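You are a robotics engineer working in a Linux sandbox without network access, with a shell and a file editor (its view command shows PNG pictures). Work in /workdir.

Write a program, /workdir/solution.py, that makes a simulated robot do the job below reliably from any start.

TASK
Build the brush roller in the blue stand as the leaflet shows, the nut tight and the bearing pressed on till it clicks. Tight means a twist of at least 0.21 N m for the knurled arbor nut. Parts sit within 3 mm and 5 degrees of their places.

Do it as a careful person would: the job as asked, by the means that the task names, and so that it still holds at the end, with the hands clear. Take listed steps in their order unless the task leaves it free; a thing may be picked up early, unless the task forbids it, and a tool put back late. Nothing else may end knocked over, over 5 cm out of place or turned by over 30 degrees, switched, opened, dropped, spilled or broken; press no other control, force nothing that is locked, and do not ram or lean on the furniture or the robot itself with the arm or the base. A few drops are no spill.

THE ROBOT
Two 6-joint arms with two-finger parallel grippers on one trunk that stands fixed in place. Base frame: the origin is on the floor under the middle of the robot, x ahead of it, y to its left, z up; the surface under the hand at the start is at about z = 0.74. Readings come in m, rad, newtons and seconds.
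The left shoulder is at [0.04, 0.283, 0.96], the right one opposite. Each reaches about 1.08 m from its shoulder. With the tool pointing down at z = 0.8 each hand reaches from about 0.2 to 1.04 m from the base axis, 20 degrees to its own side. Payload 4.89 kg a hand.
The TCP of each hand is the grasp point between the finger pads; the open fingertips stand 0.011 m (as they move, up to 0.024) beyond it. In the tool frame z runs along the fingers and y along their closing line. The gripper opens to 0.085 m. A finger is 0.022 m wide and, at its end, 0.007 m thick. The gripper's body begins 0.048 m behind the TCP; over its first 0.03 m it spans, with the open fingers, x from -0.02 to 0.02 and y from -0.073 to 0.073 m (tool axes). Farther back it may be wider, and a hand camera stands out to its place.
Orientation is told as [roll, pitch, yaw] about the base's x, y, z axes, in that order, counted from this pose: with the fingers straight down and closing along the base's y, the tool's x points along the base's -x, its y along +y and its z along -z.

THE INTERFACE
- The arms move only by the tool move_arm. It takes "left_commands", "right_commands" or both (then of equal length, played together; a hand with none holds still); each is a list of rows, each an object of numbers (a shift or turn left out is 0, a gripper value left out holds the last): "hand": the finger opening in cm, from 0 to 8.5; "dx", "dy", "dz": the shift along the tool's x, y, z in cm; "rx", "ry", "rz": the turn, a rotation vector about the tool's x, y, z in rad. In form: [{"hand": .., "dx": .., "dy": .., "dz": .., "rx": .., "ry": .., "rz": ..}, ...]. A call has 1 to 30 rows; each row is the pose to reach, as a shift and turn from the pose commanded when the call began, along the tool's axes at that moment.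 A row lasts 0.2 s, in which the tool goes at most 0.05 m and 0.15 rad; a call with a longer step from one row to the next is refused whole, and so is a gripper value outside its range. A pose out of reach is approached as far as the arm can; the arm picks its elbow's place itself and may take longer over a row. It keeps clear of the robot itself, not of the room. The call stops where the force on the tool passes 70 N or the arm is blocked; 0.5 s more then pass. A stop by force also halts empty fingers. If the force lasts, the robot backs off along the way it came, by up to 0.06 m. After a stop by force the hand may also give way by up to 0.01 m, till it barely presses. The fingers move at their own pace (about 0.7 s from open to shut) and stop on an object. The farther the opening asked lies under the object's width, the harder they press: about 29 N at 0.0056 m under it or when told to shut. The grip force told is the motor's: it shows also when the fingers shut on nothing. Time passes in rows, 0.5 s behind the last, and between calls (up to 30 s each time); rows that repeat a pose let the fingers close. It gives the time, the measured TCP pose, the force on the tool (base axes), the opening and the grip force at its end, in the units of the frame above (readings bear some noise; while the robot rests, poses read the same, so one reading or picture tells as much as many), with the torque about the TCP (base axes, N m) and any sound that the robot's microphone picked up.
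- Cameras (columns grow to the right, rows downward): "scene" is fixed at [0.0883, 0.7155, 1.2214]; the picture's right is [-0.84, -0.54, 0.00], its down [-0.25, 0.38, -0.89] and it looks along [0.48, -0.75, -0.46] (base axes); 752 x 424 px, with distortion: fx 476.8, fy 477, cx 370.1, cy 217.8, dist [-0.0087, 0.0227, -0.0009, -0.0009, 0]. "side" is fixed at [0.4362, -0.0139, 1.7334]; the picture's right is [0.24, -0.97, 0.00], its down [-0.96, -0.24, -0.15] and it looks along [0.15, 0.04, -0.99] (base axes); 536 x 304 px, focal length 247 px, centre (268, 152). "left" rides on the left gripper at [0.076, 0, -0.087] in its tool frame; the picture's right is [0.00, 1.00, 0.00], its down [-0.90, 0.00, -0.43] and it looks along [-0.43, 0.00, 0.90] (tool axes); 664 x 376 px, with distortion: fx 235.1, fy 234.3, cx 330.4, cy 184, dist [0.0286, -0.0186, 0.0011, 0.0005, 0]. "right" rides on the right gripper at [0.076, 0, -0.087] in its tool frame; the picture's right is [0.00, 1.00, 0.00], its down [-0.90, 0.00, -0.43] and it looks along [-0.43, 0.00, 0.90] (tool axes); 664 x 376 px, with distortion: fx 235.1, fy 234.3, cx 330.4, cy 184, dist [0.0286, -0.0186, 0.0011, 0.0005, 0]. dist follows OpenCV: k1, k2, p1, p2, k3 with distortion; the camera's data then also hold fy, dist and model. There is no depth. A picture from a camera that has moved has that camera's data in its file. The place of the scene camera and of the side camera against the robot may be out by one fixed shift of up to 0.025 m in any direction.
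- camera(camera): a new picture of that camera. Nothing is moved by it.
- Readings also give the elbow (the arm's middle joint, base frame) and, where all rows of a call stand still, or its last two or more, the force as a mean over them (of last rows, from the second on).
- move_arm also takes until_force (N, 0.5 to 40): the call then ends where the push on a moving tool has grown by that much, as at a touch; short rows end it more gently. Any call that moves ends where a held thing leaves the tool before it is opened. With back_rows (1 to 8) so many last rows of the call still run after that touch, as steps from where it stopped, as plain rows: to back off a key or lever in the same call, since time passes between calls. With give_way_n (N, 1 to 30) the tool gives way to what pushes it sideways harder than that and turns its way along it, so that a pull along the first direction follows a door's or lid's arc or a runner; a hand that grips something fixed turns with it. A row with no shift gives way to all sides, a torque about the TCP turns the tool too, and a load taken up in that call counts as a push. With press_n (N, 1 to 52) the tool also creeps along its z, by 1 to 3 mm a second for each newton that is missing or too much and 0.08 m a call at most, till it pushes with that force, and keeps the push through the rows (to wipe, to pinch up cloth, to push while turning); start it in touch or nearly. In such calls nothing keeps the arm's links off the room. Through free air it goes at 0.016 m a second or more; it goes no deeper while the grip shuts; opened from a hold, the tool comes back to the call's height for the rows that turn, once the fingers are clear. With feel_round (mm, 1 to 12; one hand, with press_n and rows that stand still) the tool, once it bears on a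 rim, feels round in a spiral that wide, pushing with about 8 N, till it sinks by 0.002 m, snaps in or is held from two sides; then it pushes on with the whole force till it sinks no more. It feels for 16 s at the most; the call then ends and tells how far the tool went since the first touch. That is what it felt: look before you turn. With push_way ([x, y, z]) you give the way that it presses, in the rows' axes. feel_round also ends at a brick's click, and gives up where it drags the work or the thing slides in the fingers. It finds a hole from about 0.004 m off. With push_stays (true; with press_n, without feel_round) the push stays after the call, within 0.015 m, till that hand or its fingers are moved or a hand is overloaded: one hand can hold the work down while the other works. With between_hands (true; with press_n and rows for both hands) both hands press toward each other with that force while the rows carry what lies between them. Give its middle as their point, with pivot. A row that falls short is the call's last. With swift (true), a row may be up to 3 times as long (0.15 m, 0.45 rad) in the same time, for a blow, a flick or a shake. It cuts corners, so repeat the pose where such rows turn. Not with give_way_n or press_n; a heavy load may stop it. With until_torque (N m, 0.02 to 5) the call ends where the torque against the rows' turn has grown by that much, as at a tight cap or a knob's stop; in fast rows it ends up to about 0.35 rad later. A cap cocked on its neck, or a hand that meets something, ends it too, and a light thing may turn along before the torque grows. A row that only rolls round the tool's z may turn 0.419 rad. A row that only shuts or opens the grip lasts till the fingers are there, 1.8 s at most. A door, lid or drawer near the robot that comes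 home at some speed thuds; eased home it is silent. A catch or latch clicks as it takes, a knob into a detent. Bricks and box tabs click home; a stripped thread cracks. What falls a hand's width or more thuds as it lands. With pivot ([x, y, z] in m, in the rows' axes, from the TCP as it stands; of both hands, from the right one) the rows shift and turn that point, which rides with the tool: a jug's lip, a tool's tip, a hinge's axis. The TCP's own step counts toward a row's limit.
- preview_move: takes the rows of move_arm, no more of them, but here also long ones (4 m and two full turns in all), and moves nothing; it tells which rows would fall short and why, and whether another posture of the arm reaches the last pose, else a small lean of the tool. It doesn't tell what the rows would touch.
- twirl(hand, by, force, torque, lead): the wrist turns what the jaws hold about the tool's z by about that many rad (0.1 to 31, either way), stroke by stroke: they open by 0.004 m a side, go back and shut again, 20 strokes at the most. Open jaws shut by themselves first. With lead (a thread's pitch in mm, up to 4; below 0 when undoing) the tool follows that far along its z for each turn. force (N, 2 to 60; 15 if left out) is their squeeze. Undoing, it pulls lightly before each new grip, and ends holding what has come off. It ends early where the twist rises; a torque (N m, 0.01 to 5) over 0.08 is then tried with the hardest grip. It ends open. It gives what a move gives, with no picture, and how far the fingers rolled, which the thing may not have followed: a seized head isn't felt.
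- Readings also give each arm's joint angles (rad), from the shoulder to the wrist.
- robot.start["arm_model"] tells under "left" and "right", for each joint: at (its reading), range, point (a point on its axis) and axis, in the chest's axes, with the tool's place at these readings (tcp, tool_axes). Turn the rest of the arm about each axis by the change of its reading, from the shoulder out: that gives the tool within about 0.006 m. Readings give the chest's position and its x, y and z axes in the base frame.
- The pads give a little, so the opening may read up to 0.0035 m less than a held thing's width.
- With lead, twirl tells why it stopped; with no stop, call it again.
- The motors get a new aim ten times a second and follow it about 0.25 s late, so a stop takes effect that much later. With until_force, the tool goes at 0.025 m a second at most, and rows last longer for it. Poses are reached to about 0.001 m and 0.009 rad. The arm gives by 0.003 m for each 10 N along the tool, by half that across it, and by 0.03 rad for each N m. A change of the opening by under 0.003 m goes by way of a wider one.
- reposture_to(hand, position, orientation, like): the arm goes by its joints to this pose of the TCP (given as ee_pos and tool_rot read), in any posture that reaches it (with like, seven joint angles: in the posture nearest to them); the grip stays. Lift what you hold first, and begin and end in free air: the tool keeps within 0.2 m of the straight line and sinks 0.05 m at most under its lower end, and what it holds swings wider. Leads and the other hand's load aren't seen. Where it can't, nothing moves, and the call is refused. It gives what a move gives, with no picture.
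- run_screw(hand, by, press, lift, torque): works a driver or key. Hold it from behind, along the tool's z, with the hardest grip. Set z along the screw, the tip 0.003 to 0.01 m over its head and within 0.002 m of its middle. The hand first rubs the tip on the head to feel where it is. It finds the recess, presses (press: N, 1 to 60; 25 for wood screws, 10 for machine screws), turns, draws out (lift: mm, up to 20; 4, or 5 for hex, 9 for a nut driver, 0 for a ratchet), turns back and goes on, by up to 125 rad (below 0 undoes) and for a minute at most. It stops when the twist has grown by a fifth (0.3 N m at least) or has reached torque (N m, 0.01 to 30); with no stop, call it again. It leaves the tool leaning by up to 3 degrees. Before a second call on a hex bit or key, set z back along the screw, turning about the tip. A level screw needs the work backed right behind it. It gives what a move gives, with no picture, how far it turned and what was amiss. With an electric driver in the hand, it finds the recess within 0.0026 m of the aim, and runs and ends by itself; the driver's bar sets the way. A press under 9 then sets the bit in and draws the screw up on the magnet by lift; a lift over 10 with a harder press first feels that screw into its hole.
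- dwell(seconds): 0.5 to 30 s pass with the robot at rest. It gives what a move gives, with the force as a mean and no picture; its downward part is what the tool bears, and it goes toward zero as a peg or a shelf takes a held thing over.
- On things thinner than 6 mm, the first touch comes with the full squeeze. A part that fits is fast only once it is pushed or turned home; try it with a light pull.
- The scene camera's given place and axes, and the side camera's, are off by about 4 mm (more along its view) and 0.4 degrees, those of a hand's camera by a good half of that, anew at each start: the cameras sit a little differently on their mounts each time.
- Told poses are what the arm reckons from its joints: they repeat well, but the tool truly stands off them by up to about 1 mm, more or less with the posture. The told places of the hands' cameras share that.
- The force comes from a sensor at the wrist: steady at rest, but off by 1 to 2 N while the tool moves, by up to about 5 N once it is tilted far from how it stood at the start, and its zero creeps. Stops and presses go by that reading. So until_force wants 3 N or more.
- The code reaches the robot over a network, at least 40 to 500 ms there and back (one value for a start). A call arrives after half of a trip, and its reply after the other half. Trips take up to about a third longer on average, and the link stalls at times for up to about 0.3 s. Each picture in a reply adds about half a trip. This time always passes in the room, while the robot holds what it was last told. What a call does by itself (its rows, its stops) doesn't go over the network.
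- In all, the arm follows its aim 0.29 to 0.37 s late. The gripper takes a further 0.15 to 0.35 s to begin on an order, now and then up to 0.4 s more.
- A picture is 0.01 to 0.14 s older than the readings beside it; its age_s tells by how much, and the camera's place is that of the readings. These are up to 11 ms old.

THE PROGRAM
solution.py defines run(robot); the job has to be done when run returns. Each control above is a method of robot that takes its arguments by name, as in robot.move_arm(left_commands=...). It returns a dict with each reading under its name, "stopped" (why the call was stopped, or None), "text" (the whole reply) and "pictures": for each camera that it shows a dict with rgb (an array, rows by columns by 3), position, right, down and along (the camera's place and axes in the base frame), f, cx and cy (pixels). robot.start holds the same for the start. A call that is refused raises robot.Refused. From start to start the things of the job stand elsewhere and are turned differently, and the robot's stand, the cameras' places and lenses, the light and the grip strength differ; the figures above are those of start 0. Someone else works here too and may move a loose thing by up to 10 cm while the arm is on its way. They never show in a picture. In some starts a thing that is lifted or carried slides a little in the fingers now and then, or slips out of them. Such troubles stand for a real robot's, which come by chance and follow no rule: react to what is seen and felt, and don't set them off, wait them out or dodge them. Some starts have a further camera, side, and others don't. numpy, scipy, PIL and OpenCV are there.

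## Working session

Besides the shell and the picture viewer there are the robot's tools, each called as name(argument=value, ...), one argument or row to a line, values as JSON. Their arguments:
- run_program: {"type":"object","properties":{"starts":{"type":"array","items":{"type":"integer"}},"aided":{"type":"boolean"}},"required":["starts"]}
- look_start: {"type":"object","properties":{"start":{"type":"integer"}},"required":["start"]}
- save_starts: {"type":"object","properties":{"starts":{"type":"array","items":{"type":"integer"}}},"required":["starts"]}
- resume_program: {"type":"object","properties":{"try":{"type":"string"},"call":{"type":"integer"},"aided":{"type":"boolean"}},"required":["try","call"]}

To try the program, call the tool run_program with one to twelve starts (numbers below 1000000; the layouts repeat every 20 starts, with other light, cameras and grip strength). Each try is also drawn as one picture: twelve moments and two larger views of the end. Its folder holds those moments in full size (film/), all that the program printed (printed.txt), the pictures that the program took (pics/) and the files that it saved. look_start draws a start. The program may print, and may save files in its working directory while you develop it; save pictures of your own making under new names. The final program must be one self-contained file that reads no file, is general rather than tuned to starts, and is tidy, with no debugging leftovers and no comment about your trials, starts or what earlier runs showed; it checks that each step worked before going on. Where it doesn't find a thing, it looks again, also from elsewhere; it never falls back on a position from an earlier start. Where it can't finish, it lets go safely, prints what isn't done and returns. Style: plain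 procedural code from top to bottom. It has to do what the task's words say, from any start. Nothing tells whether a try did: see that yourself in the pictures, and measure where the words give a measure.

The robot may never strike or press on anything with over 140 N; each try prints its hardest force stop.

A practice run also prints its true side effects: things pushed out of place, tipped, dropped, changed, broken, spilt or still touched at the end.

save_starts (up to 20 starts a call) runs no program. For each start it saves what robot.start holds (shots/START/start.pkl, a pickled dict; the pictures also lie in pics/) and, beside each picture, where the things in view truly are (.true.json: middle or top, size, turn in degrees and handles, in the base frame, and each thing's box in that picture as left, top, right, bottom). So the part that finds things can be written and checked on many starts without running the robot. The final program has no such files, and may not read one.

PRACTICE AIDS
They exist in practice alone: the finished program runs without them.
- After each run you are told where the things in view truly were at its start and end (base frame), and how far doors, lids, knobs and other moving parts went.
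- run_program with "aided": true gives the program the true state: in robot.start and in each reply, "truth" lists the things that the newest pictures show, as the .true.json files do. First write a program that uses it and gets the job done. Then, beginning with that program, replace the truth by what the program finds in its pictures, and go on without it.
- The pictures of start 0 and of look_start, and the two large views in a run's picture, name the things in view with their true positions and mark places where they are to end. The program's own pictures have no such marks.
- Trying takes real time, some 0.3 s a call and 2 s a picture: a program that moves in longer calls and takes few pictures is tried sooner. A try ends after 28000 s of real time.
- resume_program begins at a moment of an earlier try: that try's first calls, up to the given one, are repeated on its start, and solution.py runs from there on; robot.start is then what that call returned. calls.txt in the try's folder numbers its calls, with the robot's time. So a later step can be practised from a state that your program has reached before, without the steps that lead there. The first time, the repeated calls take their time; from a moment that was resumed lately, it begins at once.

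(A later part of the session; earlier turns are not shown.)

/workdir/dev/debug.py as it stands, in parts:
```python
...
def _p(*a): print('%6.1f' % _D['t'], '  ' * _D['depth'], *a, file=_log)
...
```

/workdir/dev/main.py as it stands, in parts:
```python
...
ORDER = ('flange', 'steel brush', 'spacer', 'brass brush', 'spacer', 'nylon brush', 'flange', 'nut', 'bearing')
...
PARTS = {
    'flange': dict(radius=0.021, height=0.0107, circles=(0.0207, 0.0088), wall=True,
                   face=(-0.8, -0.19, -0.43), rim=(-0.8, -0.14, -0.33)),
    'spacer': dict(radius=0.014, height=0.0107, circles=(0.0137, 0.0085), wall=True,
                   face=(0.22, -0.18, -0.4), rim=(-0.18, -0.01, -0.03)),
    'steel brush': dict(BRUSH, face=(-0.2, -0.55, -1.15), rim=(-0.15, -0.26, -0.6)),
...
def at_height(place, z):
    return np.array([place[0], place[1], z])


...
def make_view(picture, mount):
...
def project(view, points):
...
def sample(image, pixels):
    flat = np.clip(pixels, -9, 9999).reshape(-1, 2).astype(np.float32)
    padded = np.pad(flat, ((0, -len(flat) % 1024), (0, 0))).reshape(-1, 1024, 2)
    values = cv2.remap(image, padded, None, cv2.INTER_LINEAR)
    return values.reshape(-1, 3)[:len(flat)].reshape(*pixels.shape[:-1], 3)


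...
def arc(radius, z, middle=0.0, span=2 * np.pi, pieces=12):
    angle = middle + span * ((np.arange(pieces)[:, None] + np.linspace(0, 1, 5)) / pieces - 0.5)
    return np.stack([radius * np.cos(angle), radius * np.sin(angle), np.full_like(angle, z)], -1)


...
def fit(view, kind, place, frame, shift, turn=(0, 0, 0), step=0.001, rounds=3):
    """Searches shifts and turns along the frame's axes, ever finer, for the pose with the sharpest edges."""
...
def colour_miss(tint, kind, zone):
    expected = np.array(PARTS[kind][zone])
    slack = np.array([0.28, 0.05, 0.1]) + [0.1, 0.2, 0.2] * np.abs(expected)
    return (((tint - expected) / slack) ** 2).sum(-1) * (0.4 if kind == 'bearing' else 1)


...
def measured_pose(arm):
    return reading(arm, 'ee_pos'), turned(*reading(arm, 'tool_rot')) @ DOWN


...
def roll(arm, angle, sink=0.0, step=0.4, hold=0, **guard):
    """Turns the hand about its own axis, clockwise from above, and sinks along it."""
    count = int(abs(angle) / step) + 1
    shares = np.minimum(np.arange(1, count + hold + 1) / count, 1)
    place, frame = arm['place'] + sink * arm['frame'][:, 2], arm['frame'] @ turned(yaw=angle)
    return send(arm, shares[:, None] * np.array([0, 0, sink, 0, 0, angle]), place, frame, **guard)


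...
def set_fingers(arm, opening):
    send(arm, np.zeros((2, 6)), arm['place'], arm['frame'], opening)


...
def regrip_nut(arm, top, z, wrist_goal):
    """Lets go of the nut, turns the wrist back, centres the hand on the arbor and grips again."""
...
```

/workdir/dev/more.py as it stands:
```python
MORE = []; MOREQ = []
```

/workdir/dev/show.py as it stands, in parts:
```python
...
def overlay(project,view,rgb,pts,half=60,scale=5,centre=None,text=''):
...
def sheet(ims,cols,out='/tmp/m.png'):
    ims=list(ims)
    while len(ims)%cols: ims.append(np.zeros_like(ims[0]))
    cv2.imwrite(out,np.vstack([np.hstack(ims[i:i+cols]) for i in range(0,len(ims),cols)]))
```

View /tmp/m.png

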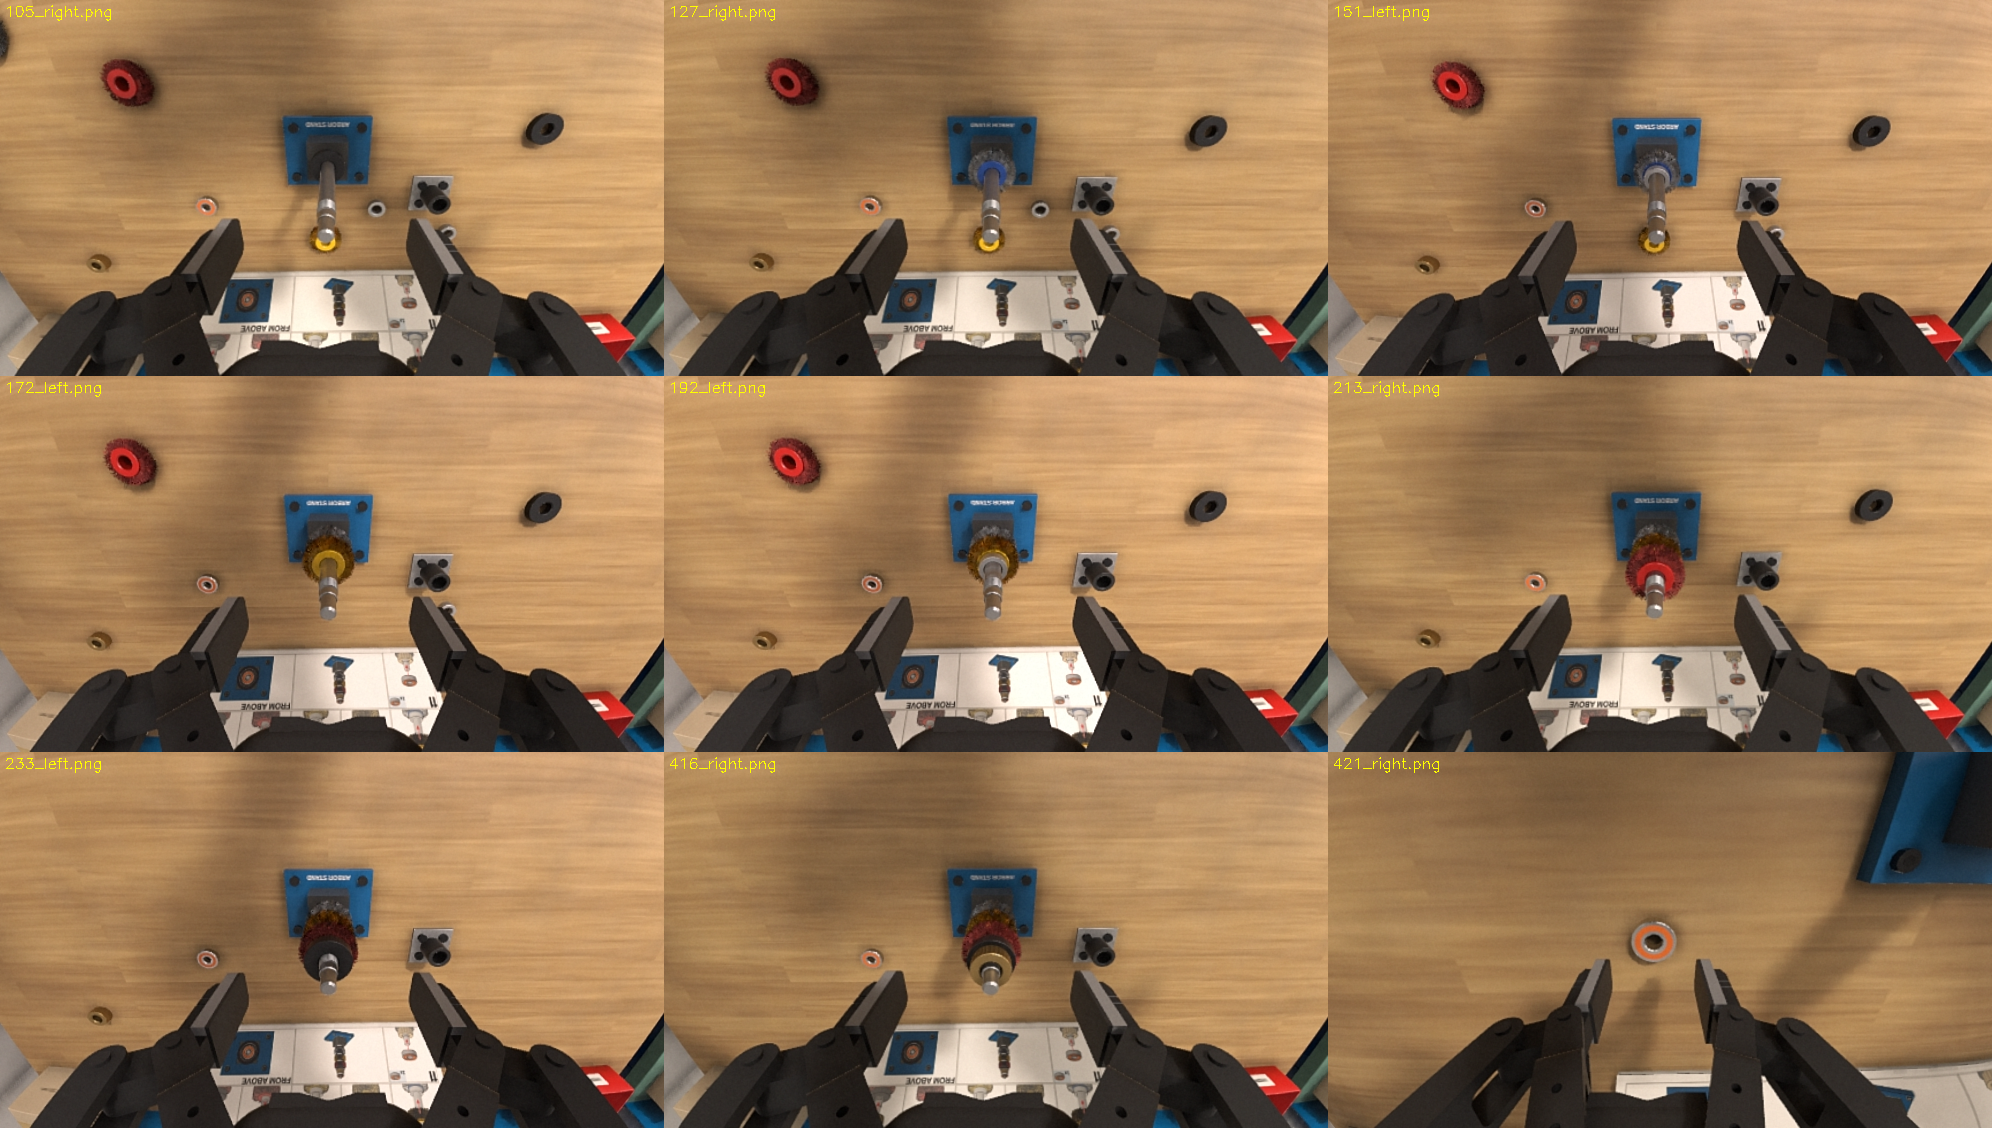

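```bash
cd /workdir && sed -n 494,615p runs/013_start6/log.txt | cut -c1-150 | awk '{print}' | sed 's/\[ *[-0-9. ]*\] \[/[/' | awk '{printf "%s\n",$0}' | cut -c8-110 | head -130
```

```text
       #266 dwell r [-0.1  0.  50.1] F [ 0.3 -0.3 -0.2] Tz 0.13 w 32.0 32.8 {'seconds': 0.5} 
       #267 dwell r [-0.1  0.  50. ] F [ 0.2 -0.3 -0.4] Tz 0.11 w 32.0 32.4 {'seconds': 0.5} 
     twist () -> 0.1633
     #268 move_ r [-0.1  0.  46.9] F [-0.2 -0.2 -0.2] Tz 0.27 w 32.0 32.2  
       #269 dwell r [-0.1  0.  46.7] F [-0.1 -0.3  0. ] Tz 0.14 w 32.0 32.8 {'seconds': 0.5} 
       #270 dwell r [-0.1  0.  46.7] F [-0.1 -0.1  0. ] Tz 0.13 w 32.0 32.5 {'seconds': 0.5} 
     twist () -> 0.18
     #271 move_ r [-0.1  0.1 43.6] F [-0.3 -0.3 -0.3] Tz 0.31 w 32.0 33.0  
       #272 dwell r [-0.1  0.  43.3] F [-0.1 -0.6 -0.6] Tz 0.17 w 32.0 32.5 {'seconds': 0.5} 
       #273 dwell r [-0.1  0.  43.3] F [-0.1 -0.5 -0.7] Tz 0.15 w 32.0 33.0 {'seconds': 0.5} 
     twist () -> 0.21
     #274 move_ r [-0.1  0.1 40.2] F [-0.1 -0.7 -0.3] Tz 0.4 w 32.0 32.5  
       #275 dwell r [-0.1  0.1 39.8] F [-0.2 -0.8 -0.5] Tz 0.2 w 32.0 32.9 {'seconds': 0.5} 
       #276 dwell r [-0.1  0.1 39.7] F [-0.4 -1.2 -0.4] Tz 0.17 w 32.0 32.4 {'seconds': 0.5} 
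     twist () -> 0.2567
     #277 move_ r [-0.2  0.1 36.7] F [ 0.4  0.  -0.3] Tz 0.36 w 32.4 33.0  
       #278 dwell r [-0.2  0.  36.4] F [ 0.4  0.5 -0.4] Tz 0.2 w 32.4 32.9 {'seconds': 0.5} 
       #279 dwell r [-0.2  0.  36.4] F [ 0.4  0.1 -0.4] Tz 0.18 w 32.4 32.9 {'seconds': 0.5} 
     twist () -> 0.2467
     #280 move_ r [-0.2  0.1 35.8] F [-0.3 -0.5 -0.2] Tz 0.01 w 45.5 0.0  
     #281 move_ r [-0.1  0.1 91.2] F [-0.2 -0.4  0. ] Tz 0.01 w 45.5 0.0  
     #282 move_ r [-0.1  0.1 91.1] F [ 0.2 -0.4 -0.6] Tz 0.02 w 45.5 0.1  
     #283 move_ r [-0.1  0.1 91.1] F [ 0.9  0.  -0.2] Tz 0.03 w 32.8 32.3  
     #284 move_ r [-0.1  0.1 88.4] F [ 0.5  0.2 -0.8] Tz 0.28 w 32.8 33.4  
       #285 dwell r [-0.1  0.  88.2] F [ 0.3  0.1 -0.6] Tz 0.2 w 32.8 33.1 {'seconds': 0.5} 
       #286 dwell r [-0.1  0.  88.2] F [ 0.2  0.  -0.8] Tz 0.17 w 32.8 33.0 {'seconds': 0.5} 
     twist () -> 0.2167
     #287 move_ r [-0.1  0.1 84.6] F [ 0.2 -0.7 -0.1] Tz 0.26 w 32.8 33.2  
       #288 dwell r [-0.1  0.1 84.4] F [ 0.3 -0.5 -0.1] Tz 0.18 w 32.8 33.0 {'seconds': 0.5} 
       #289 dwell r [-0.1  0.1 84.4] F [ 0.2 -0.3 -0.1] Tz 0.16 w 32.8 32.8 {'seconds': 0.5} 
     twist () -> 0.2
     #290 move_ r [-0.1  0.1 81.2] F [-0.3  0.  -0.5] Tz 0.23 w 32.8 33.1  
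       #291 dwell r [-0.1  0.1 81.1] F [ 0.1 -0.2 -0.4] Tz 0.17 w 32.8 32.8 {'seconds': 0.5} 
       #292 dwell r [-0.1  0.1 81.1] F [-0.2  0.  -0.4] Tz 0.16 w 32.8 32.6 {'seconds': 0.5} 
     twist () -> 0.1867
     #293 move_ r [-0.1  0.1 77.8] F [ 0.2 -0.8 -0.1] Tz 0.19 w 32.8 33.3  
     #294 move_ r [-0.1  0.1 74.4] F [ 0.2 -0.7 -0.1] Tz 0.16 w 32.8 32.9  
     #295 move_ r [-0.1  0.1 70.6] F [ 0.2 -0.8  0. ] Tz 0.09 w 32.4 32.9  
     #296 move_ r [-0.1  0.  67.4] F [ 0.9 -0.4 -0.4] Tz 0.25 w 32.0 33.0  
       #297 dwell r [-0.1  0.  67.3] F [ 0.6 -0.4 -0.1] Tz 0.2 w 32.0 33.4 {'seconds': 0.5} 
       #298 dwell r [-0.1  0.  67.3] F [ 0.7 -0.4 -0.1] Tz 0.18 w 32.0 32.8 {'seconds': 0.5} 
     twist () -> 0.21
     #299 move_ r [-0.1  0.  64.2] F [ 0.2 -0.4 -0.3] Tz 0.35 w 32.0 32.8  
       #300 dwell r [-0.1  0.  64. ] F [ 0.4 -0.6  0. ] Tz 0.21 w 32.0 32.7 {'seconds': 0.5} 
       #301 dwell r [-0.1  0.  63.9] F [ 0.2 -0.5  0.1] Tz 0.19 w 32.0 32.8 {'seconds': 0.5} 
     twist () -> 0.25
     #302 move_ r [-0.1  0.1 61.1] F [ 0.2 -0.1 -0.2] Tz 0.38 w 32.0 32.9  
       #303 dwell r [-0.1  0.  60.8] F [ 0.  -0.3 -0.2] Tz 0.22 w 32.0 32.5 {'seconds': 0.5} 
       #304 dwell r [-0.1  0.  60.8] F [0.3 0.  0. ] Tz 0.19 w 32.0 32.6 {'seconds': 0.5} 
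     twist () -> 0.2633
     #305 move_ r [-0.1  0.1 57.6] F [ 0.1 -0.1 -0.3] Tz 0.39 w 32.4 32.0  
       #306 dwell r [-0.1  0.  57.3] F [ 0.5 -0.3  0. ] Tz 0.24 w 32.4 33.2 {'seconds': 0.5} 
       #307 dwell r [-0.1  0.  57.3] F [ 0.3 -0.1  0.1] Tz 0.2 w 32.4 33.0 {'seconds': 0.5} 
     twist () -> 0.2767
     #308 move_ r [-0.1  0.1 54.1] F [-0.2 -0.9  0. ] Tz 0.37 w 32.4 32.8  
       #309 dwell r [-0.1  0.1 53.8] F [ 0.2 -0.2 -0.1] Tz 0.24 w 32.4 32.9 {'seconds': 0.5} 
       #310 dwell r [-0.1  0.1 53.8] F [ 0.2 -0.3 -0.1] Tz 0.2 w 32.4 32.6 {'seconds': 0.5} 
     twist () -> 0.27
     #311 move_ r [-0.1  0.1 50.4] F [ 0.  -0.9 -0.5] Tz 0.34 w 32.8 32.8  
       #312 dwell r [-0.1  0.1 50.2] F [ 0.1 -0.4 -0.6] Tz 0.24 w 32.8 32.8 {'seconds': 0.5} 
       #313 dwell r [-0.1  0.1 50.1] F [-0.1 -0.4 -0.4] Tz 0.22 w 32.8 32.2 {'seconds': 0.5} 
     twist () -> 0.2667
     #314 move_ r [-0.1  0.1 47.1] F [ 0.  -0.5 -0.4] Tz 0.32 w 32.8 32.9  
       #315 dwell r [-0.1  0.1 46.9] F [ 0.4 -0.3 -0.3] Tz 0.23 w 32.8 33.2 {'seconds': 0.5} 
       #316 dwell r [-0.1  0.1 46.9] F [ 0.2 -0.4 -0.3] Tz 0.22 w 32.8 32.8 {'seconds': 0.5} 
     twist () -> 0.2567
     #317 move_ r [-0.2 -0.1 43.6] F [ 2.8  0.4 -0.4] Tz 0.28 w 32.8 32.7  
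       #318 dwell r [-0.2 -0.1 43.5] F [ 2.5  0.4 -0.3] Tz 0.24 w 32.8 32.8 {'seconds': 0.5} 
       #319 dwell r [-0.2 -0.1 43.5] F [ 2.6  0.3 -0.3] Tz 0.22 w 32.8 32.7 {'seconds': 0.5} 
     twist () -> 0.2467
     #320 move_ r [-0.1 -0.1 39.8] F [ 2.6 -2.  -0.3] Tz 0.25 w 32.8 32.8  
       #321 dwell r [-0.1 -0.1 39.7] F [ 2.5 -2.1 -0.3] Tz 0.23 w 32.8 33.1 {'seconds': 0.5} 
       #322 dwell r [-0.1 -0.1 39.7] F [ 2.4 -2.  -0.3] Tz 0.23 w 32.8 32.9 {'seconds': 0.5} 
     twist () -> 0.2367
     #323 move_ r [-0.1 -0.2 36.4] F [ 2.1 -1.2 -0.7] Tz 0.21 w 32.8 33.0  
     #324 move_ r [-0.1 -0.2 35.9] F [ 0.4 -0.5 -0.2] Tz -0.01 w 44.8 0.0  
     #325 move_ r [ 0.  -0.2 91.1] F [ 0.  -0.5 -0.3] Tz 0.02 w 44.8 0.1  
     #326 move_ r [ 0.  -0.2 91. ] F [-0.2 -0.2 -0.3] Tz 0.02 w 44.8 0.0  
     #327 move_ r [ 0.  -0.2 91. ] F [-0.1 -0.5 -0.2] Tz 0.02 w 32.0 32.3  
     #328 move_ r [ 0.  -0.2 88.2] F [ 0.3  0.2 -0.6] Tz 0.27 w 32.0 32.5  
       #329 dwell r [ 0.  -0.2 88.2] F [ 0.2  0.3 -0.2] Tz 0.22 w 32.0 31.7 {'seconds': 0.5} 
       #330 dwell r [ 0.  -0.2 88.1] F [ 0.2 -0.1 -0.5] Tz 0.21 w 32.0 31.9 {'seconds': 0.5} 
     twist () -> 0.2333
     #331 move_ r [ 0.  -0.2 85.2] F [ 0.  -0.2 -0.9] Tz 0.35 w 32.0 32.2  
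       #332 dwell r [ 0.  -0.2 85. ] F [ 0.  -0.1 -0.8] Tz 0.25 w 32.0 31.3 {'seconds': 0.5} 
       #333 dwell r [ 0.  -0.2 84.9] F [ 0.1 -0.4 -0.9] Tz 0.23 w 32.0 31.6 {'seconds': 0.5} 
     twist () -> 0.2767
     #334 move_ r [ 0.  -0.2 81.5] F [ 0.5  0.1 -0.4] Tz 0.4 w 32.4 32.8  
       #335 dwell r [ 0.  -0.2 81.3] F [ 0.4  0.  -0.1] Tz 0.26 w 32.4 32.7 {'seconds': 0.5} 
       #336 dwell r [ 0.  -0.2 81.2] F [ 0.3  0.1 -0.5] Tz 0.23 w 32.4 33.0 {'seconds': 0.5} 
     twist () -> 0.2967
     #337 move_ r [ 0.  -0.2 78.3] F [ 0.7 -0.4 -0.6] Tz 0.45 w 32.4 32.6  
       #338 dwell r [ 0.  -0.2 78. ] F [ 0.5 -0.4 -0.7] Tz 0.28 w 32.4 32.7 {'seconds': 0.5} 
       #339 dwell r [ 0.  -0.2 77.9] F [ 0.5 -0.5 -0.6] Tz 0.24 w 32.4 33.2 {'seconds': 0.5} 
     twist () -> 0.3233
     #340 move_ r [ 0.  -0.2 74.8] F [ 0.  -0.3 -0.4] Tz 0.44 w 32.8 32.9  
       #341 dwell r [ 0.  -0.2 74.5] F [-0.1 -0.3 -0.1] Tz 0.29 w 32.8 33.0 {'seconds': 0.5} 
       #342 dwell r [ 0.  -0.2 74.4] F [-0.1 -0.3 -0.2] Tz 0.25 w 32.8 32.8 {'seconds': 0.5} 
     twist () -> 0.3267
     #343 move_ r [ 0.  -0.2 71.4] F [ 0.  -0.3 -0.6] Tz 0.32 w 32.8 33.1  
       #344 dwell r [ 0.  -0.2 71.3] F [ 0.   0.  -0.2] Tz 0.25 w 32.8 32.6 {'seconds': 0.5} 
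       #345 dwell r [ 0.  -0.2 71.2] F [ 0.2 -0.3 -0.7] Tz 0.23 w 32.8 33.0 {'seconds': 0.5} 
     twist () -> 0.2667
     #346 move_ r [ 0.  -0.2 67.6] F [ 0.  -0.8 -0.2] Tz 0.3 w 32.8 32.9  
       #347 dwell r [ 0.  -0.2 67.5] F [ 0.4 -0.6 -0.5] Tz 0.26 w 32.8 33.1 {'seconds': 0.5} 
       #348 dwell r [ 0.  -0.2 67.5] F [ 0.  -0.7 -0.4] Tz 0.25 w 32.8 32.6 {'seconds': 0.5} 
     twist () -> 0.27
     #349 move_ r [ 0.1  0.2 64.1] F [-0.4 -1.4 -0.3] Tz 0.28 w 32.8 32.9  
       #350 dwell r [ 0.1  0.2 64. ] F [-0.3 -1.4 -0.3] Tz 0.25 w 32.8 33.0 {'seconds': 0.5} 
       #351 dwell r [ 0.1  0.2 64. ] F [-0.2 -1.5 -0.5] Tz 0.26 w 32.8 32.8 {'seconds': 0.5} 
     twist () -> 0.2633
     #352 move_ r [-0.1  0.1 60.9] F [ 2.4 -1.  -0.1] Tz 0.26 w 32.8 32.6  
       #353 dwell r [-0.1  0.1 60.9] F [ 2.4 -1.  -0.2] Tz 0.25 w 32.8 32.8 {'seconds': 0.5} 
       #354 dwell r [-0.1  0.1 60.9] F [ 2.5 -1.  -0.1] Tz 0.24 w 32.8 32.9 {'seconds': 0.5} 
     twist () -> 0.25
     #355 move_ r [-0.1  0.2 57.4] F [ 0.6 -1.3  0. ] Tz 0.19 w 32.4 32.9  
     #356 move_ r [ 0.  -0.1 53.5] F [1.8 0.5 0.1] Tz 0.05 w 32.0 31.4  
     #357 move_ r [ 0.  -0.1 50.7] F [ 0.9 -0.4 -0.5] Tz 0.3 w 32.0 31.6  
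       #358 dwell r [ 0.  -0.1 50.6] F [ 0.7 -0.5 -0.6] Tz 0.25 w 32.0 31.8 {'seconds': 0.5} 
       #359 dwell r [ 0.  -0.1 50.6] F [ 0.6 -0.6 -0.4] Tz 0.24 w 32.0 31.7 {'seconds': 0.5} 
     twist () -> 0.2633
     #360 move_ r [ 0.  -0.1 47.1] F [ 0.2 -0.2 -0.5] Tz 0.43 w 32.0 32.3  
```

```bash
cd /workdir && cat > dev/exp_nut.py <<'EOF'
def run(robot):
    arm = dict(robot=robot, name='right', side=-1, reply=robot.start, mount=np.zeros(6), load=None, parked=False)
    arm['place'], arm['frame'] = measured_pose(arm)
    top = np.array([0.5996, 0.1004, 0.94])
    def pic(): robot.camera(camera='right')
    def dw(s): arm['reply'] = robot.dwell(seconds=s)
    pic()
    regrip_nut(arm, top, 0.930, 1.0)
    for i in range(11):
        roll(arm, 0.06, hold=2)
    pic(); dw(3); dw(6); dw(15); pic()
    _p('SLOW')
    for i in range(3):
        roll(arm, 0.058, step=0.002); dw(3)
    pic()
    _p('RELEASE')
    set_fingers(arm, 0.045); dw(30); pic()
    set_fingers(arm, 0.0)
    _p('UNDO')
    for i in range(8):
        roll(arm, -0.03, hold=2); dw(2)
    pic()
    _p('TWIRL')
    set_fingers(arm, 0.045)
    r = robot.twirl(hand='right', by=2.0, torque=0.3, lead=2, force=15)
    _p(r['text'])
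    pic()
    r = robot.twirl(hand='right', by=2.0, torque=0.45, lead=2, force=15)
    _p(r['text'])
    pic()
EOF
(cat dev/main.py dev/exp_nut.py dev/more.py dev/debug.py) > solution.py; python3 -m py_compile solution.py
```

```text
(no output)
```

resume_program(
  try="013_start6",
  call=250,
  aided=true,
)

```text
start 6: the program ran to its end; ended at 694 s after 54 calls; force stops 0; side effects: none; picture: runs/014_start6/film.png
truly, at the start (base frame, m): arbor middle [0.67, 0.26, 0.839], turned -78.0 degrees; arbor flange middle [0.503, -0.024, 0.745], turned -121.0 degrees; steel wheel brush middle [0.442, -0.322, 0.75], turned 100.0 degrees; spacer ring middle [0.696, 0.178, 0.745], turned -85.0 degrees; brass wheel brush middle [0.754, 0.095, 0.75], turned 126.0 degrees; spacer ring middle [0.744, 0.301, 0.745], turned 82.0 degrees; nylon wheel brush middle [0.509, -0.148, 0.75], turned -148.0 degrees; arbor flange middle [0.568, 0.398, 0.745], turned 88.0 degrees; knurled arbor nut middle [0.81, -0.315, 0.747], turned -94.0 degrees; ball bearing middle [0.691, -0.093, 0.745], turned 50.0 degrees; leaflet middle [0.931, 0.079, 0.873], turned -89.0 degrees
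truly, at the end (base frame, m): arbor middle [0.6, 0.1, 0.849], turned -88.0 degrees; arbor flange middle [0.6, 0.1, 0.803], turned -123.0 degrees; steel wheel brush middle [0.6, 0.1, 0.819], turned 101.0 degrees; spacer ring middle [0.6, 0.1, 0.835], turned -81.0 degrees; brass wheel brush middle [0.6, 0.1, 0.851], turned 118.0 degrees; spacer ring middle [0.6, 0.1, 0.867], turned 70.0 degrees; nylon wheel brush middle [0.6, 0.1, 0.882], turned -156.0 degrees; arbor flange middle [0.6, 0.1, 0.898], turned 77.0 degrees; knurled arbor nut middle [0.6, 0.1, 0.911], turned -120.0 degrees; ball bearing middle [0.691, -0.093, 0.745], turned 50.0 degrees; leaflet middle [0.931, 0.079, 0.873], turned -89.0 degrees
sim time 693.2
```

```bash
cd /workdir; grep -v "TRUTH \(steel\|brass\|spacer\|ball\)" runs/014_start6/log.txt | sed 's/\[ *[-0-9. ]*\] \[/[/' | cut -c1-420
```

```text
   0.0  #1 PIC right
   0.0       TRUTH arbor [0.6, 0.1, 0.849] yaw -87.0 tilt 0 [0.758, 0.94]
   0.0       TRUTH arbor flange [0.6, 0.101, 0.803] yaw -121.0 tilt 0 [0.798, 0.809]
   0.0       TRUTH nylon wheel brush [0.6, 0.1, 0.883] yaw -145.0 tilt 0 [0.872, 0.893]
   0.0       TRUTH arbor flange [0.6, 0.1, 0.899] yaw 89.0 tilt 0 [0.893, 0.904]
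   0.0       TRUTH knurled arbor nut [0.6, 0.1, 0.911] yaw -87.0 tilt 0 [0.904, 0.918]
 511.9  #2 move_ r [  0.    0.  -68.5] F [-0.3 -0.1 -0.3] Tz 0.0 w 45.5 0.1  
 514.2  #3 move_ r [ 0.2 -0.1 90.9] F [-0.3 -0.1 -0.3] Tz -0.01 w 45.5 0.0  
 515.3  #4 move_ r [ 0.2 -0.1 90.8] F [-0.1 -0.4 -0.2] Tz 0.0 w 45.5 0.0  
 517.0  #5 move_ r [ 0.   0.2 90.8] F [ 0.3  0.1 -0.6] Tz 0.0 w 32.8 32.6  
 518.5  #6 move_ r [ 0.1  0.2 87.7] F [ 0.  -0.9  0.2] Tz 0.05 w 32.8 33.0  
 520.0  #7 move_ r [ 0.   0.1 84.4] F [1.8 0.8 0. ] Tz 0.11 w 32.8 32.7  
 521.5  #8 move_ r [ 0.1  0.2 80.9] F [ 1.2  0.2 -0.4] Tz 0.11 w 32.8 32.5  
 523.2  #9 move_ r [ 0.1  0.2 77.5] F [ 0.2 -0.6 -0.4] Tz 0.11 w 32.8 32.6  
 524.7  #10 move_ r [ 0.   0.1 74.1] F [ 0.8 -0.4 -0.2] Tz 0.16 w 32.8 32.3  
 526.2  #11 move_ r [-0.1  0.1 70.6] F [ 2.4 -0.5 -0.1] Tz 0.13 w 32.8 32.9  
 527.8  #12 move_ r [-0.1  0.1 67.2] F [ 0.7  0.1 -0.4] Tz 0.11 w 32.8 32.8  
 529.3  #13 move_ r [-0.1  0.1 63.7] F [ 0.  -0.5 -0.6] Tz 0.09 w 32.4 33.2  
 530.8  #14 move_ r [-0.1  0.1 60.4] F [0.4 0.2 0.1] Tz 0.12 w 32.0 33.0  
 532.4  #15 move_ r [-0.1  0.1 57. ] F [-0.1 -1.  -0.3] Tz 0.19 w 32.0 32.9  
 533.9  #16 move_ r [-0.1  0.1 53.6] F [ 0.3 -0.2  0. ] Tz 0.22 w 32.0 32.8  
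 533.9  #17 PIC right
 533.9       TRUTH nylon wheel brush [0.6, 0.1, 0.882] yaw -157.0 tilt 0 [0.872, 0.893]
 533.9       TRUTH arbor flange [0.6, 0.1, 0.898] yaw 77.0 tilt 0 [0.893, 0.904]
 538.0  #18 dwell r [-0.1  0.1 53.4] F [ 0.3  0.  -0.1] Tz 0.1 w 32.0 32.4 {'seconds': 3} 
 544.8  #19 dwell r [-0.1  0.1 53.4] F [ 0.1 -0.4 -0.3] Tz 0.09 w 32.0 33.0 {'seconds': 6} 
 560.6  #20 dwell r [-0.1  0.1 53.4] F [ 0.2 -0.4 -0.5] Tz 0.09 w 32.0 32.8 {'seconds': 15} 
 560.6  #21 PIC right
 560.6  SLOW
 567.9  #22 move_ r [-0.1  0.1 50.1] F [-0.5 -0.5 -0.3] Tz 0.25 w 32.0 32.5  
 571.8  #23 dwell r [-0.1  0.1 49.9] F [-0.3 -0.4 -0.3] Tz 0.13 w 32.0 33.1 {'seconds': 3} 
 578.6  #24 move_ r [-0.1  0.1 47.1] F [ 0.  -0.6 -0.1] Tz 0.21 w 32.0 32.6  
 582.4  #25 dwell r [-0.1  0.1 46.9] F [ 0.1 -0.4 -0.3] Tz 0.15 w 32.0 32.7 {'seconds': 3} 
 589.4  #26 move_ r [-0.1  0.1 43.8] F [ 0.2 -0.4 -0.4] Tz 0.19 w 32.0 32.7  
 593.1  #27 dwell r [-0.1  0.1 43.7] F [ 0.  -0.4 -0.2] Tz 0.14 w 32.0 32.8 {'seconds': 3} 
 593.1  #28 PIC right
 593.1       TRUTH arbor flange [0.6, 0.1, 0.803] yaw -129.0 tilt 0 [0.798, 0.809]
 593.1  RELEASE
 595.0  #29 move_ r [-0.1  0.1 43.2] F [-0.3 -0.3 -0.5] Tz 0.0 w 45.2 0.1  
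 625.8  #30 dwell r [-0.1  0.1 43.2] F [ 0.2 -0.7 -0.4] Tz 0.02 w 45.2 0.1 {'seconds': 30} 
 625.8  #31 PIC right
 627.9  #32 move_ r [-0.1  0.1 43.2] F [ 0.2 -0.3 -0.4] Tz 0.01 w 32.0 32.7  
 627.9  UNDO
 629.5  #33 move_ r [-0.1  0.1 44.8] F [ 0.2 -0.7 -0.3] Tz -0.02 w 32.0 32.9  
 632.3  #34 dwell r [-0.1  0.1 44.9] F [ 0.3 -0.6 -0.4] Tz 0.0 w 32.0 32.5 {'seconds': 2} 
 633.8  #35 move_ r [-0.1  0.1 46.7] F [ 0.4 -0.1 -0.5] Tz -0.05 w 32.0 32.7  
 636.6  #36 dwell r [-0.1  0.1 46.7] F [ 0.3 -0.2 -0.7] Tz -0.02 w 32.0 33.0 {'seconds': 2} 
 638.1  #37 move_ r [-0.1  0.1 48.1] F [ 0.1 -0.2 -0.1] Tz -0.04 w 32.0 32.9  
 640.9  #38 dwell r [-0.1  0.1 48.2] F [ 0.  -0.3 -0.1] Tz -0.02 w 32.0 32.8 {'seconds': 2} 
 642.4  #39 move_ r [-0.1  0.1 50. ] F [ 0.2 -0.3 -0.5] Tz -0.18 w 32.0 32.5  
 645.2  #40 dwell r [-0.1  0.1 50.2] F [ 0.  -0.1 -0.3] Tz -0.07 w 32.0 32.9 {'seconds': 2} 
 646.7  #41 move_ r [-0.1  0.1 51.4] F [ 0.  -0.3 -0.4] Tz -0.17 w 32.0 32.5  
 649.4  #42 dwell r [-0.1  0.1 51.6] F [-0.1 -0.6  0. ] Tz -0.04 w 32.0 32.5 {'seconds': 2} 
 651.0  #43 move_ r [-0.1  0.1 53.3] F [-0.2 -0.5 -0.4] Tz -0.19 w 32.0 32.4  
 653.7  #44 dwell r [-0.1  0.1 53.5] F [ 0.  -0.4 -0.6] Tz -0.03 w 32.0 33.1 {'seconds': 2} 
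 655.2  #45 move_ r [-0.1  0.1 54.9] F [ 0.  -0.3 -0.5] Tz -0.22 w 32.0 32.5  
 658.0  #46 dwell r [-0.1  0.1 55.2] F [ 0.  -0.1 -0.2] Tz -0.05 w 32.0 32.7 {'seconds': 2} 
 659.5  #47 move_ r [-0.1  0.1 56.7] F [ 0.1 -0.3 -0.4] Tz -0.2 w 32.0 32.9  
 662.3  #48 dwell r [-0.1  0.1 57. ] F [ 0.1 -0.4 -0.3] Tz -0.05 w 32.0 31.8 {'seconds': 2} 
 662.3  #49 PIC right
 662.3  TWIRL
 664.4  #50 move_ r [-0.1  0.1 57. ] F [-0.1 -0.4 -0.2] Tz -0.01 w 45.2 0.0  
 677.6  #51 twirl r [-0.1  0.  44.9] F [-0.3 -0.4 -0.6] Tz -0.01 w 48.4 0.1 {'hand': 'right', 'by': 2.0, 'torque': 0.3, 'lead': 2, 'force': 15} fingers rolled: 0.017 | strokes: 2 | stopped: the twist at the wrist rose to the torque asked for
 677.6  time: 677.6
left_ee_pos: [0.4504, 0.45, 1.0598]
left_tool_rot: [0.0, -0.002, -0.002]
left_contact_force: [0.0, -0.7, 0.0]
left_mean force: [0.36, -0.69, 0.01]
left_ft_torque: [0.1, -0.01, 0.0]
left_gripper_width: 0.0851
left_gripper_force: 0.1
left_joint angles: [-0.426, -0.284, 0.0, 2.025, 1.744, 1.571, -0.429]
left_elbow: [-0.0461, 0.3638, 1.368]
right_ee_pos: [0.6001, 0.1001, 0.9304]
right_tool_rot: [-0.002, 0.0, 0.784]
right_contact_force: [-0.3, -0.4, -0.6]
right_mean force: [-0.14, -0.38, -0.75]
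right_ft_torque: [0.05, -0.03, -0.01]
right_gripper_width: 0.0484
right_gripper_force: 0.1
right_joint angles: [0.588, 0.672, 0.0, 1.21, 1.881, 1.573, -0.197]
right_elbow: [0.276, -0.2682, 1.2929]
chest position: [0.0, -0.0001, 0.9599]
chest axes: [[1.0, 0.0, 0.0], [0.0, 1.0, 0.0], [0.0, 0.0, 1.0]]
fingers rolled: 0.017
strokes: 2
stopped: the twist at the wrist rose to the torque asked for
 677.6  #52 PIC right
 693.2  #53 twirl r [-0.1  0.   9.3] F [ 0.5 -0.5 -0.9] Tz 0.02 w 48.8 0.1 {'hand': 'right', 'by': 2.0, 'torque': 0.45, 'lead': 2, 'force': 15} fingers rolled: 0.471 | strokes: 2 | stopped: the twist at the wrist rose to the torque asked for
 693.2  time: 693.2
left_ee_pos: [0.4504, 0.45, 1.0598]
left_tool_rot: [0.0, -0.002, -0.002]
left_contact_force: [0.4, -0.7, 0.2]
left_mean force: [0.54, -0.63, 0.12]
left_ft_torque: [0.1, 0.04, 0.0]
left_gripper_width: 0.0851
left_gripper_force: 0.1
left_joint angles: [-0.426, -0.284, 0.0, 2.025, 1.744, 1.571, -0.429]
left_elbow: [-0.0461, 0.3638, 1.368]
right_ee_pos: [0.6, 0.1, 0.9305]
right_tool_rot: [-0.002, 0.0, 0.163]
right_contact_force: [0.5, -0.5, -0.9]
right_mean force: [0.31, -0.49, -0.66]
right_ft_torque: [0.06, 0.07, 0.02]
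right_gripper_width: 0.0488
right_gripper_force: 0.1
right_joint angles: [0.588, 0.672, 0.0, 1.21, 1.881, 1.573, 0.424]
right_elbow: [0.276, -0.2682, 1.2929]
chest position: [0.0, -0.0001, 0.9599]
chest axes: [[1.0, 0.0, 0.0], [0.0, 1.0, 0.0], [0.0, 0.0, 1.0]]
fingers rolled: 0.471
strokes: 2
stopped: the twist at the wrist rose to the torque asked for
 693.2  #54 PIC right
```

```bash
cd /workdir && grep -n "fit_mount" runs/013_start6/log.txt && cat > dev/runlog.py <<'EOF'
import re,glob,json,numpy as np,cv2,sys
sys.path.insert(0,'/workdir/dev')
import main as M
def nums(s): return np.array([float(x) for x in re.findall(r'-?\d+\.?\d*(?:e-?\d+)?',s)])
def pics(run):
    """yield dict(n, cam, file, mount, stand, ctx (stack of (name,args)), after (log lines until next call))"""
    L=open(f'/workdir/runs/{run}/log.txt').read().split('\n')
    files=sorted((f for f in glob.glob(f'/workdir/runs/{run}/pics/*.png') if not f.split('/')[-1].startswith('000')),key=lambda f:int(f.split('/')[-1].split('_')[0]))
    mount={'left':np.zeros(6),'right':np.zeros(6)}; stand={}; ctx=[]; i=0; cam=None
    for j,l in enumerate(L):
        if len(l)<8 or not re.match(r'\s*\d+\.\d ',l): continue
        body=l[7:]; depth=(len(body)-len(body.lstrip())-1)//2; body=body.strip()
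        m=re.match(r'#(\d+) PIC (\w+)',body)
        if m:
            cam=m[2]; after=[]
            for k in L[j+1:]:
                if '#' in k[:24]: break
                after.append(k[7:].strip())
            if i<len(files): yield dict(run=run,n=int(m[1]),cam=cam,file=files[i],mount=mount.get(cam),stand=stand.get(cam),ctx=[c for d,c in ctx if d<depth],after=after)
            i+=1
        elif body.startswith('fit_mount'):
            r=body.split('->')[1]; v=re.findall(r'\[([^\]]*)\]',r); mount[cam]=nums(v[0])/1000; stand[cam]=nums(v[1])/1000
        elif re.match(r'\w+ \(',body) and '->' not in body:
            ctx=[(d,c) for d,c in ctx if d<depth]+[(depth,body)]
def load(p):
    d=json.load(open(p['file'][:-4]+'.json')); d['rgb']=cv2.imread(p['file'])[:,:,::-1].copy(); return d
def view(p): return M.make_view(load(p),p['mount'])
EOF
cat > dev/t_seat.py <<'EOF'
import sys; sys.path.insert(0,'/workdir/dev')
from runlog import *; from show import *
np.set_printoptions(precision=2,suppress=True,linewidth=200)
tops=M.FOOT+M.COLLAR+np.cumsum([M.PARTS[k]['height'] for k in M.ORDER]); tops[-1]=M.FOOT+M.SHOULDER+0.01
ims=[]
for run in sys.argv[1:]:
    k=-1
    for p in pics(run):
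        c=p['ctx'][-1]
        if c.startswith('ring_seat'): k+=1
        elif c.startswith('set_arbor') and any('fit (arbor' in a for a in p['after']) and not any('fit (stand' in a for a in p['after']): pass
        else: continue
        v=view(p); rgb=load(p)['rgb']
        pl=M.at_height(p['stand'],tops[max(k,0)])
        ims.append(overlay(M.project,v,rgb,pl+M.arc(0.0115,0,np.pi,4.0,4),half=(40,50),scale=3,text=f'{run[-7:]} {k}'))
        out=[]
        for kk in (k,k+1):
            if 0<=kk<9:
                kind=M.ORDER[kk]; pl=M.at_height(p['stand'],tops[kk])
                t=M.sample(v['tint'],M.project(v,pl+M.arc(0.0115,0,np.pi,4.0).reshape(-1,3)))
                f=M.fit(v,kind,pl,M.LEVEL,(0,0,0.006))
                out.append(f"{kind:12s} {t.mean(0)} miss {M.colour_miss(t,kind,'face').mean():6.1f} dz {1000*(f[0][2]-pl[2]):5.1f} sh {f[2]:.1f}")
            else: out.append(' '*66)
        print(run,k,' | '.join(out))
sheet(ims,9)
EOF
python3 dev/t_seat.py 013_start6 013_start7
```

```text
47:  38.9      fit_mount ((. . . .) [601.7  99.7 740. ]) -> ([ 2.7  0.8 -1.1 -1.2  0.4  1.1] ([599.8 100.2 740. ] R[0.  0.  0.1]) 0.1807)
65:  63.1      fit_mount ((. . . .) [599.8 100.2 740. ]) -> ([ 0.4 -0.6 -2.9 -0.3 -1.7 -0.7] ([600.  100.5 740. ] R[ 0.  0. -0.]) 0.1614)
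013_start6 -1                                                                    | flange       [-0.2  -0.2  -0.45] miss    2.9 dz   1.3 sh 1.7
013_start6 0 flange       [-0.94 -0.2  -0.45] miss    0.2 dz   1.3 sh 2.2 | steel brush  [-0.84 -0.18 -0.44] miss   15.3 dz   2.8 sh 2.7
013_start6 1 steel brush  [-0.29 -0.63 -1.27] miss    0.5 dz  -2.0 sh 3.3 | spacer       [-0.39 -0.5  -1.11] miss   36.8 dz  -2.4 sh 2.6
013_start6 2 spacer       [ 0.08 -0.2  -0.45] miss    0.5 dz  -2.0 sh 4.1 | brass brush  [-0.27 -0.13 -0.33] miss   29.1 dz  -4.9 sh 2.5
013_start6 3 brass brush  [-0.37  0.04  1.02] miss    2.4 dz  -1.9 sh 4.1 | spacer       [-0.52  0.04  0.8 ] miss   58.5 dz   4.1 sh 3.0
013_start6 4 spacer       [ 0.03 -0.19 -0.44] miss    0.6 dz  -1.2 sh 4.1 | nylon brush  [-0.3  -0.05 -0.11] miss   29.5 dz  -6.6 sh 3.4
013_start6 5 nylon brush  [-0.58  1.18  0.31] miss    2.0 dz  -2.2 sh 4.4 | flange       [-0.71  0.89  0.14] miss  174.0 dz  -2.0 sh 4.4
013_start6 6 flange       [-1.21 -0.2  -0.46] miss    1.5 dz   1.0 sh 4.8 | nut          [-0.82 -0.19 -0.44] miss   39.7 dz   5.8 sh 3.4
013_start6 7 nut          [-0.11 -0.02  0.06] miss    0.1 dz  -0.4 sh 4.7 | bearing      [-0.18 -0.05 -0.09] miss    6.1 dz  -5.2 sh 2.9
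013_start7 -1                                                                    | flange       [-0.19 -0.2  -0.43] miss    3.0 dz   7.3 sh 1.6
013_start7 0 flange       [-1.06 -0.19 -0.44] miss    0.6 dz   2.0 sh 2.3 | steel brush  [-0.89 -0.17 -0.41] miss   16.8 dz   2.2 sh 2.2
013_start7 1 steel brush  [-0.54 -0.6  -1.24] miss    1.6 dz  -0.8 sh 2.7 | spacer       [-0.6  -0.44 -1.02] miss   32.9 dz  -4.6 sh 2.3
013_start7 2 spacer       [ 0.07 -0.21 -0.46] miss    0.6 dz  -1.9 sh 3.2 | brass brush  [-0.23 -0.14 -0.34] miss   30.1 dz  -5.2 sh 2.3
013_start7 3 brass brush  [-0.33  0.04  1.24] miss    2.7 dz  -2.6 sh 3.9 | spacer       [-0.48  0.04  0.92] miss   68.2 dz  -1.6 sh 2.8
013_start7 4 spacer       [ 0.08 -0.2  -0.44] miss    0.4 dz  -2.1 sh 3.2 | nylon brush  [-0.3  -0.05 -0.09] miss   30.2 dz  -6.9 sh 3.0
013_start7 5 nylon brush  [-0.6   1.16  0.33] miss    2.0 dz  -3.4 sh 4.0 | flange       [-0.63  0.76  0.11] miss  146.6 dz  -3.2 sh 4.0
013_start7 6 flange       [-1.18 -0.2  -0.44] miss    1.2 dz   0.1 sh 4.2 | nut          [-0.76 -0.19 -0.43] miss   38.1 dz  -0.7 sh 3.1
013_start7 7 nut          [-0.14 -0.03  0.06] miss    0.1 dz  -1.9 sh 3.9 | bearing      [-0.17 -0.04 -0.06] miss    4.8 dz  -6.0 sh 2.6
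```

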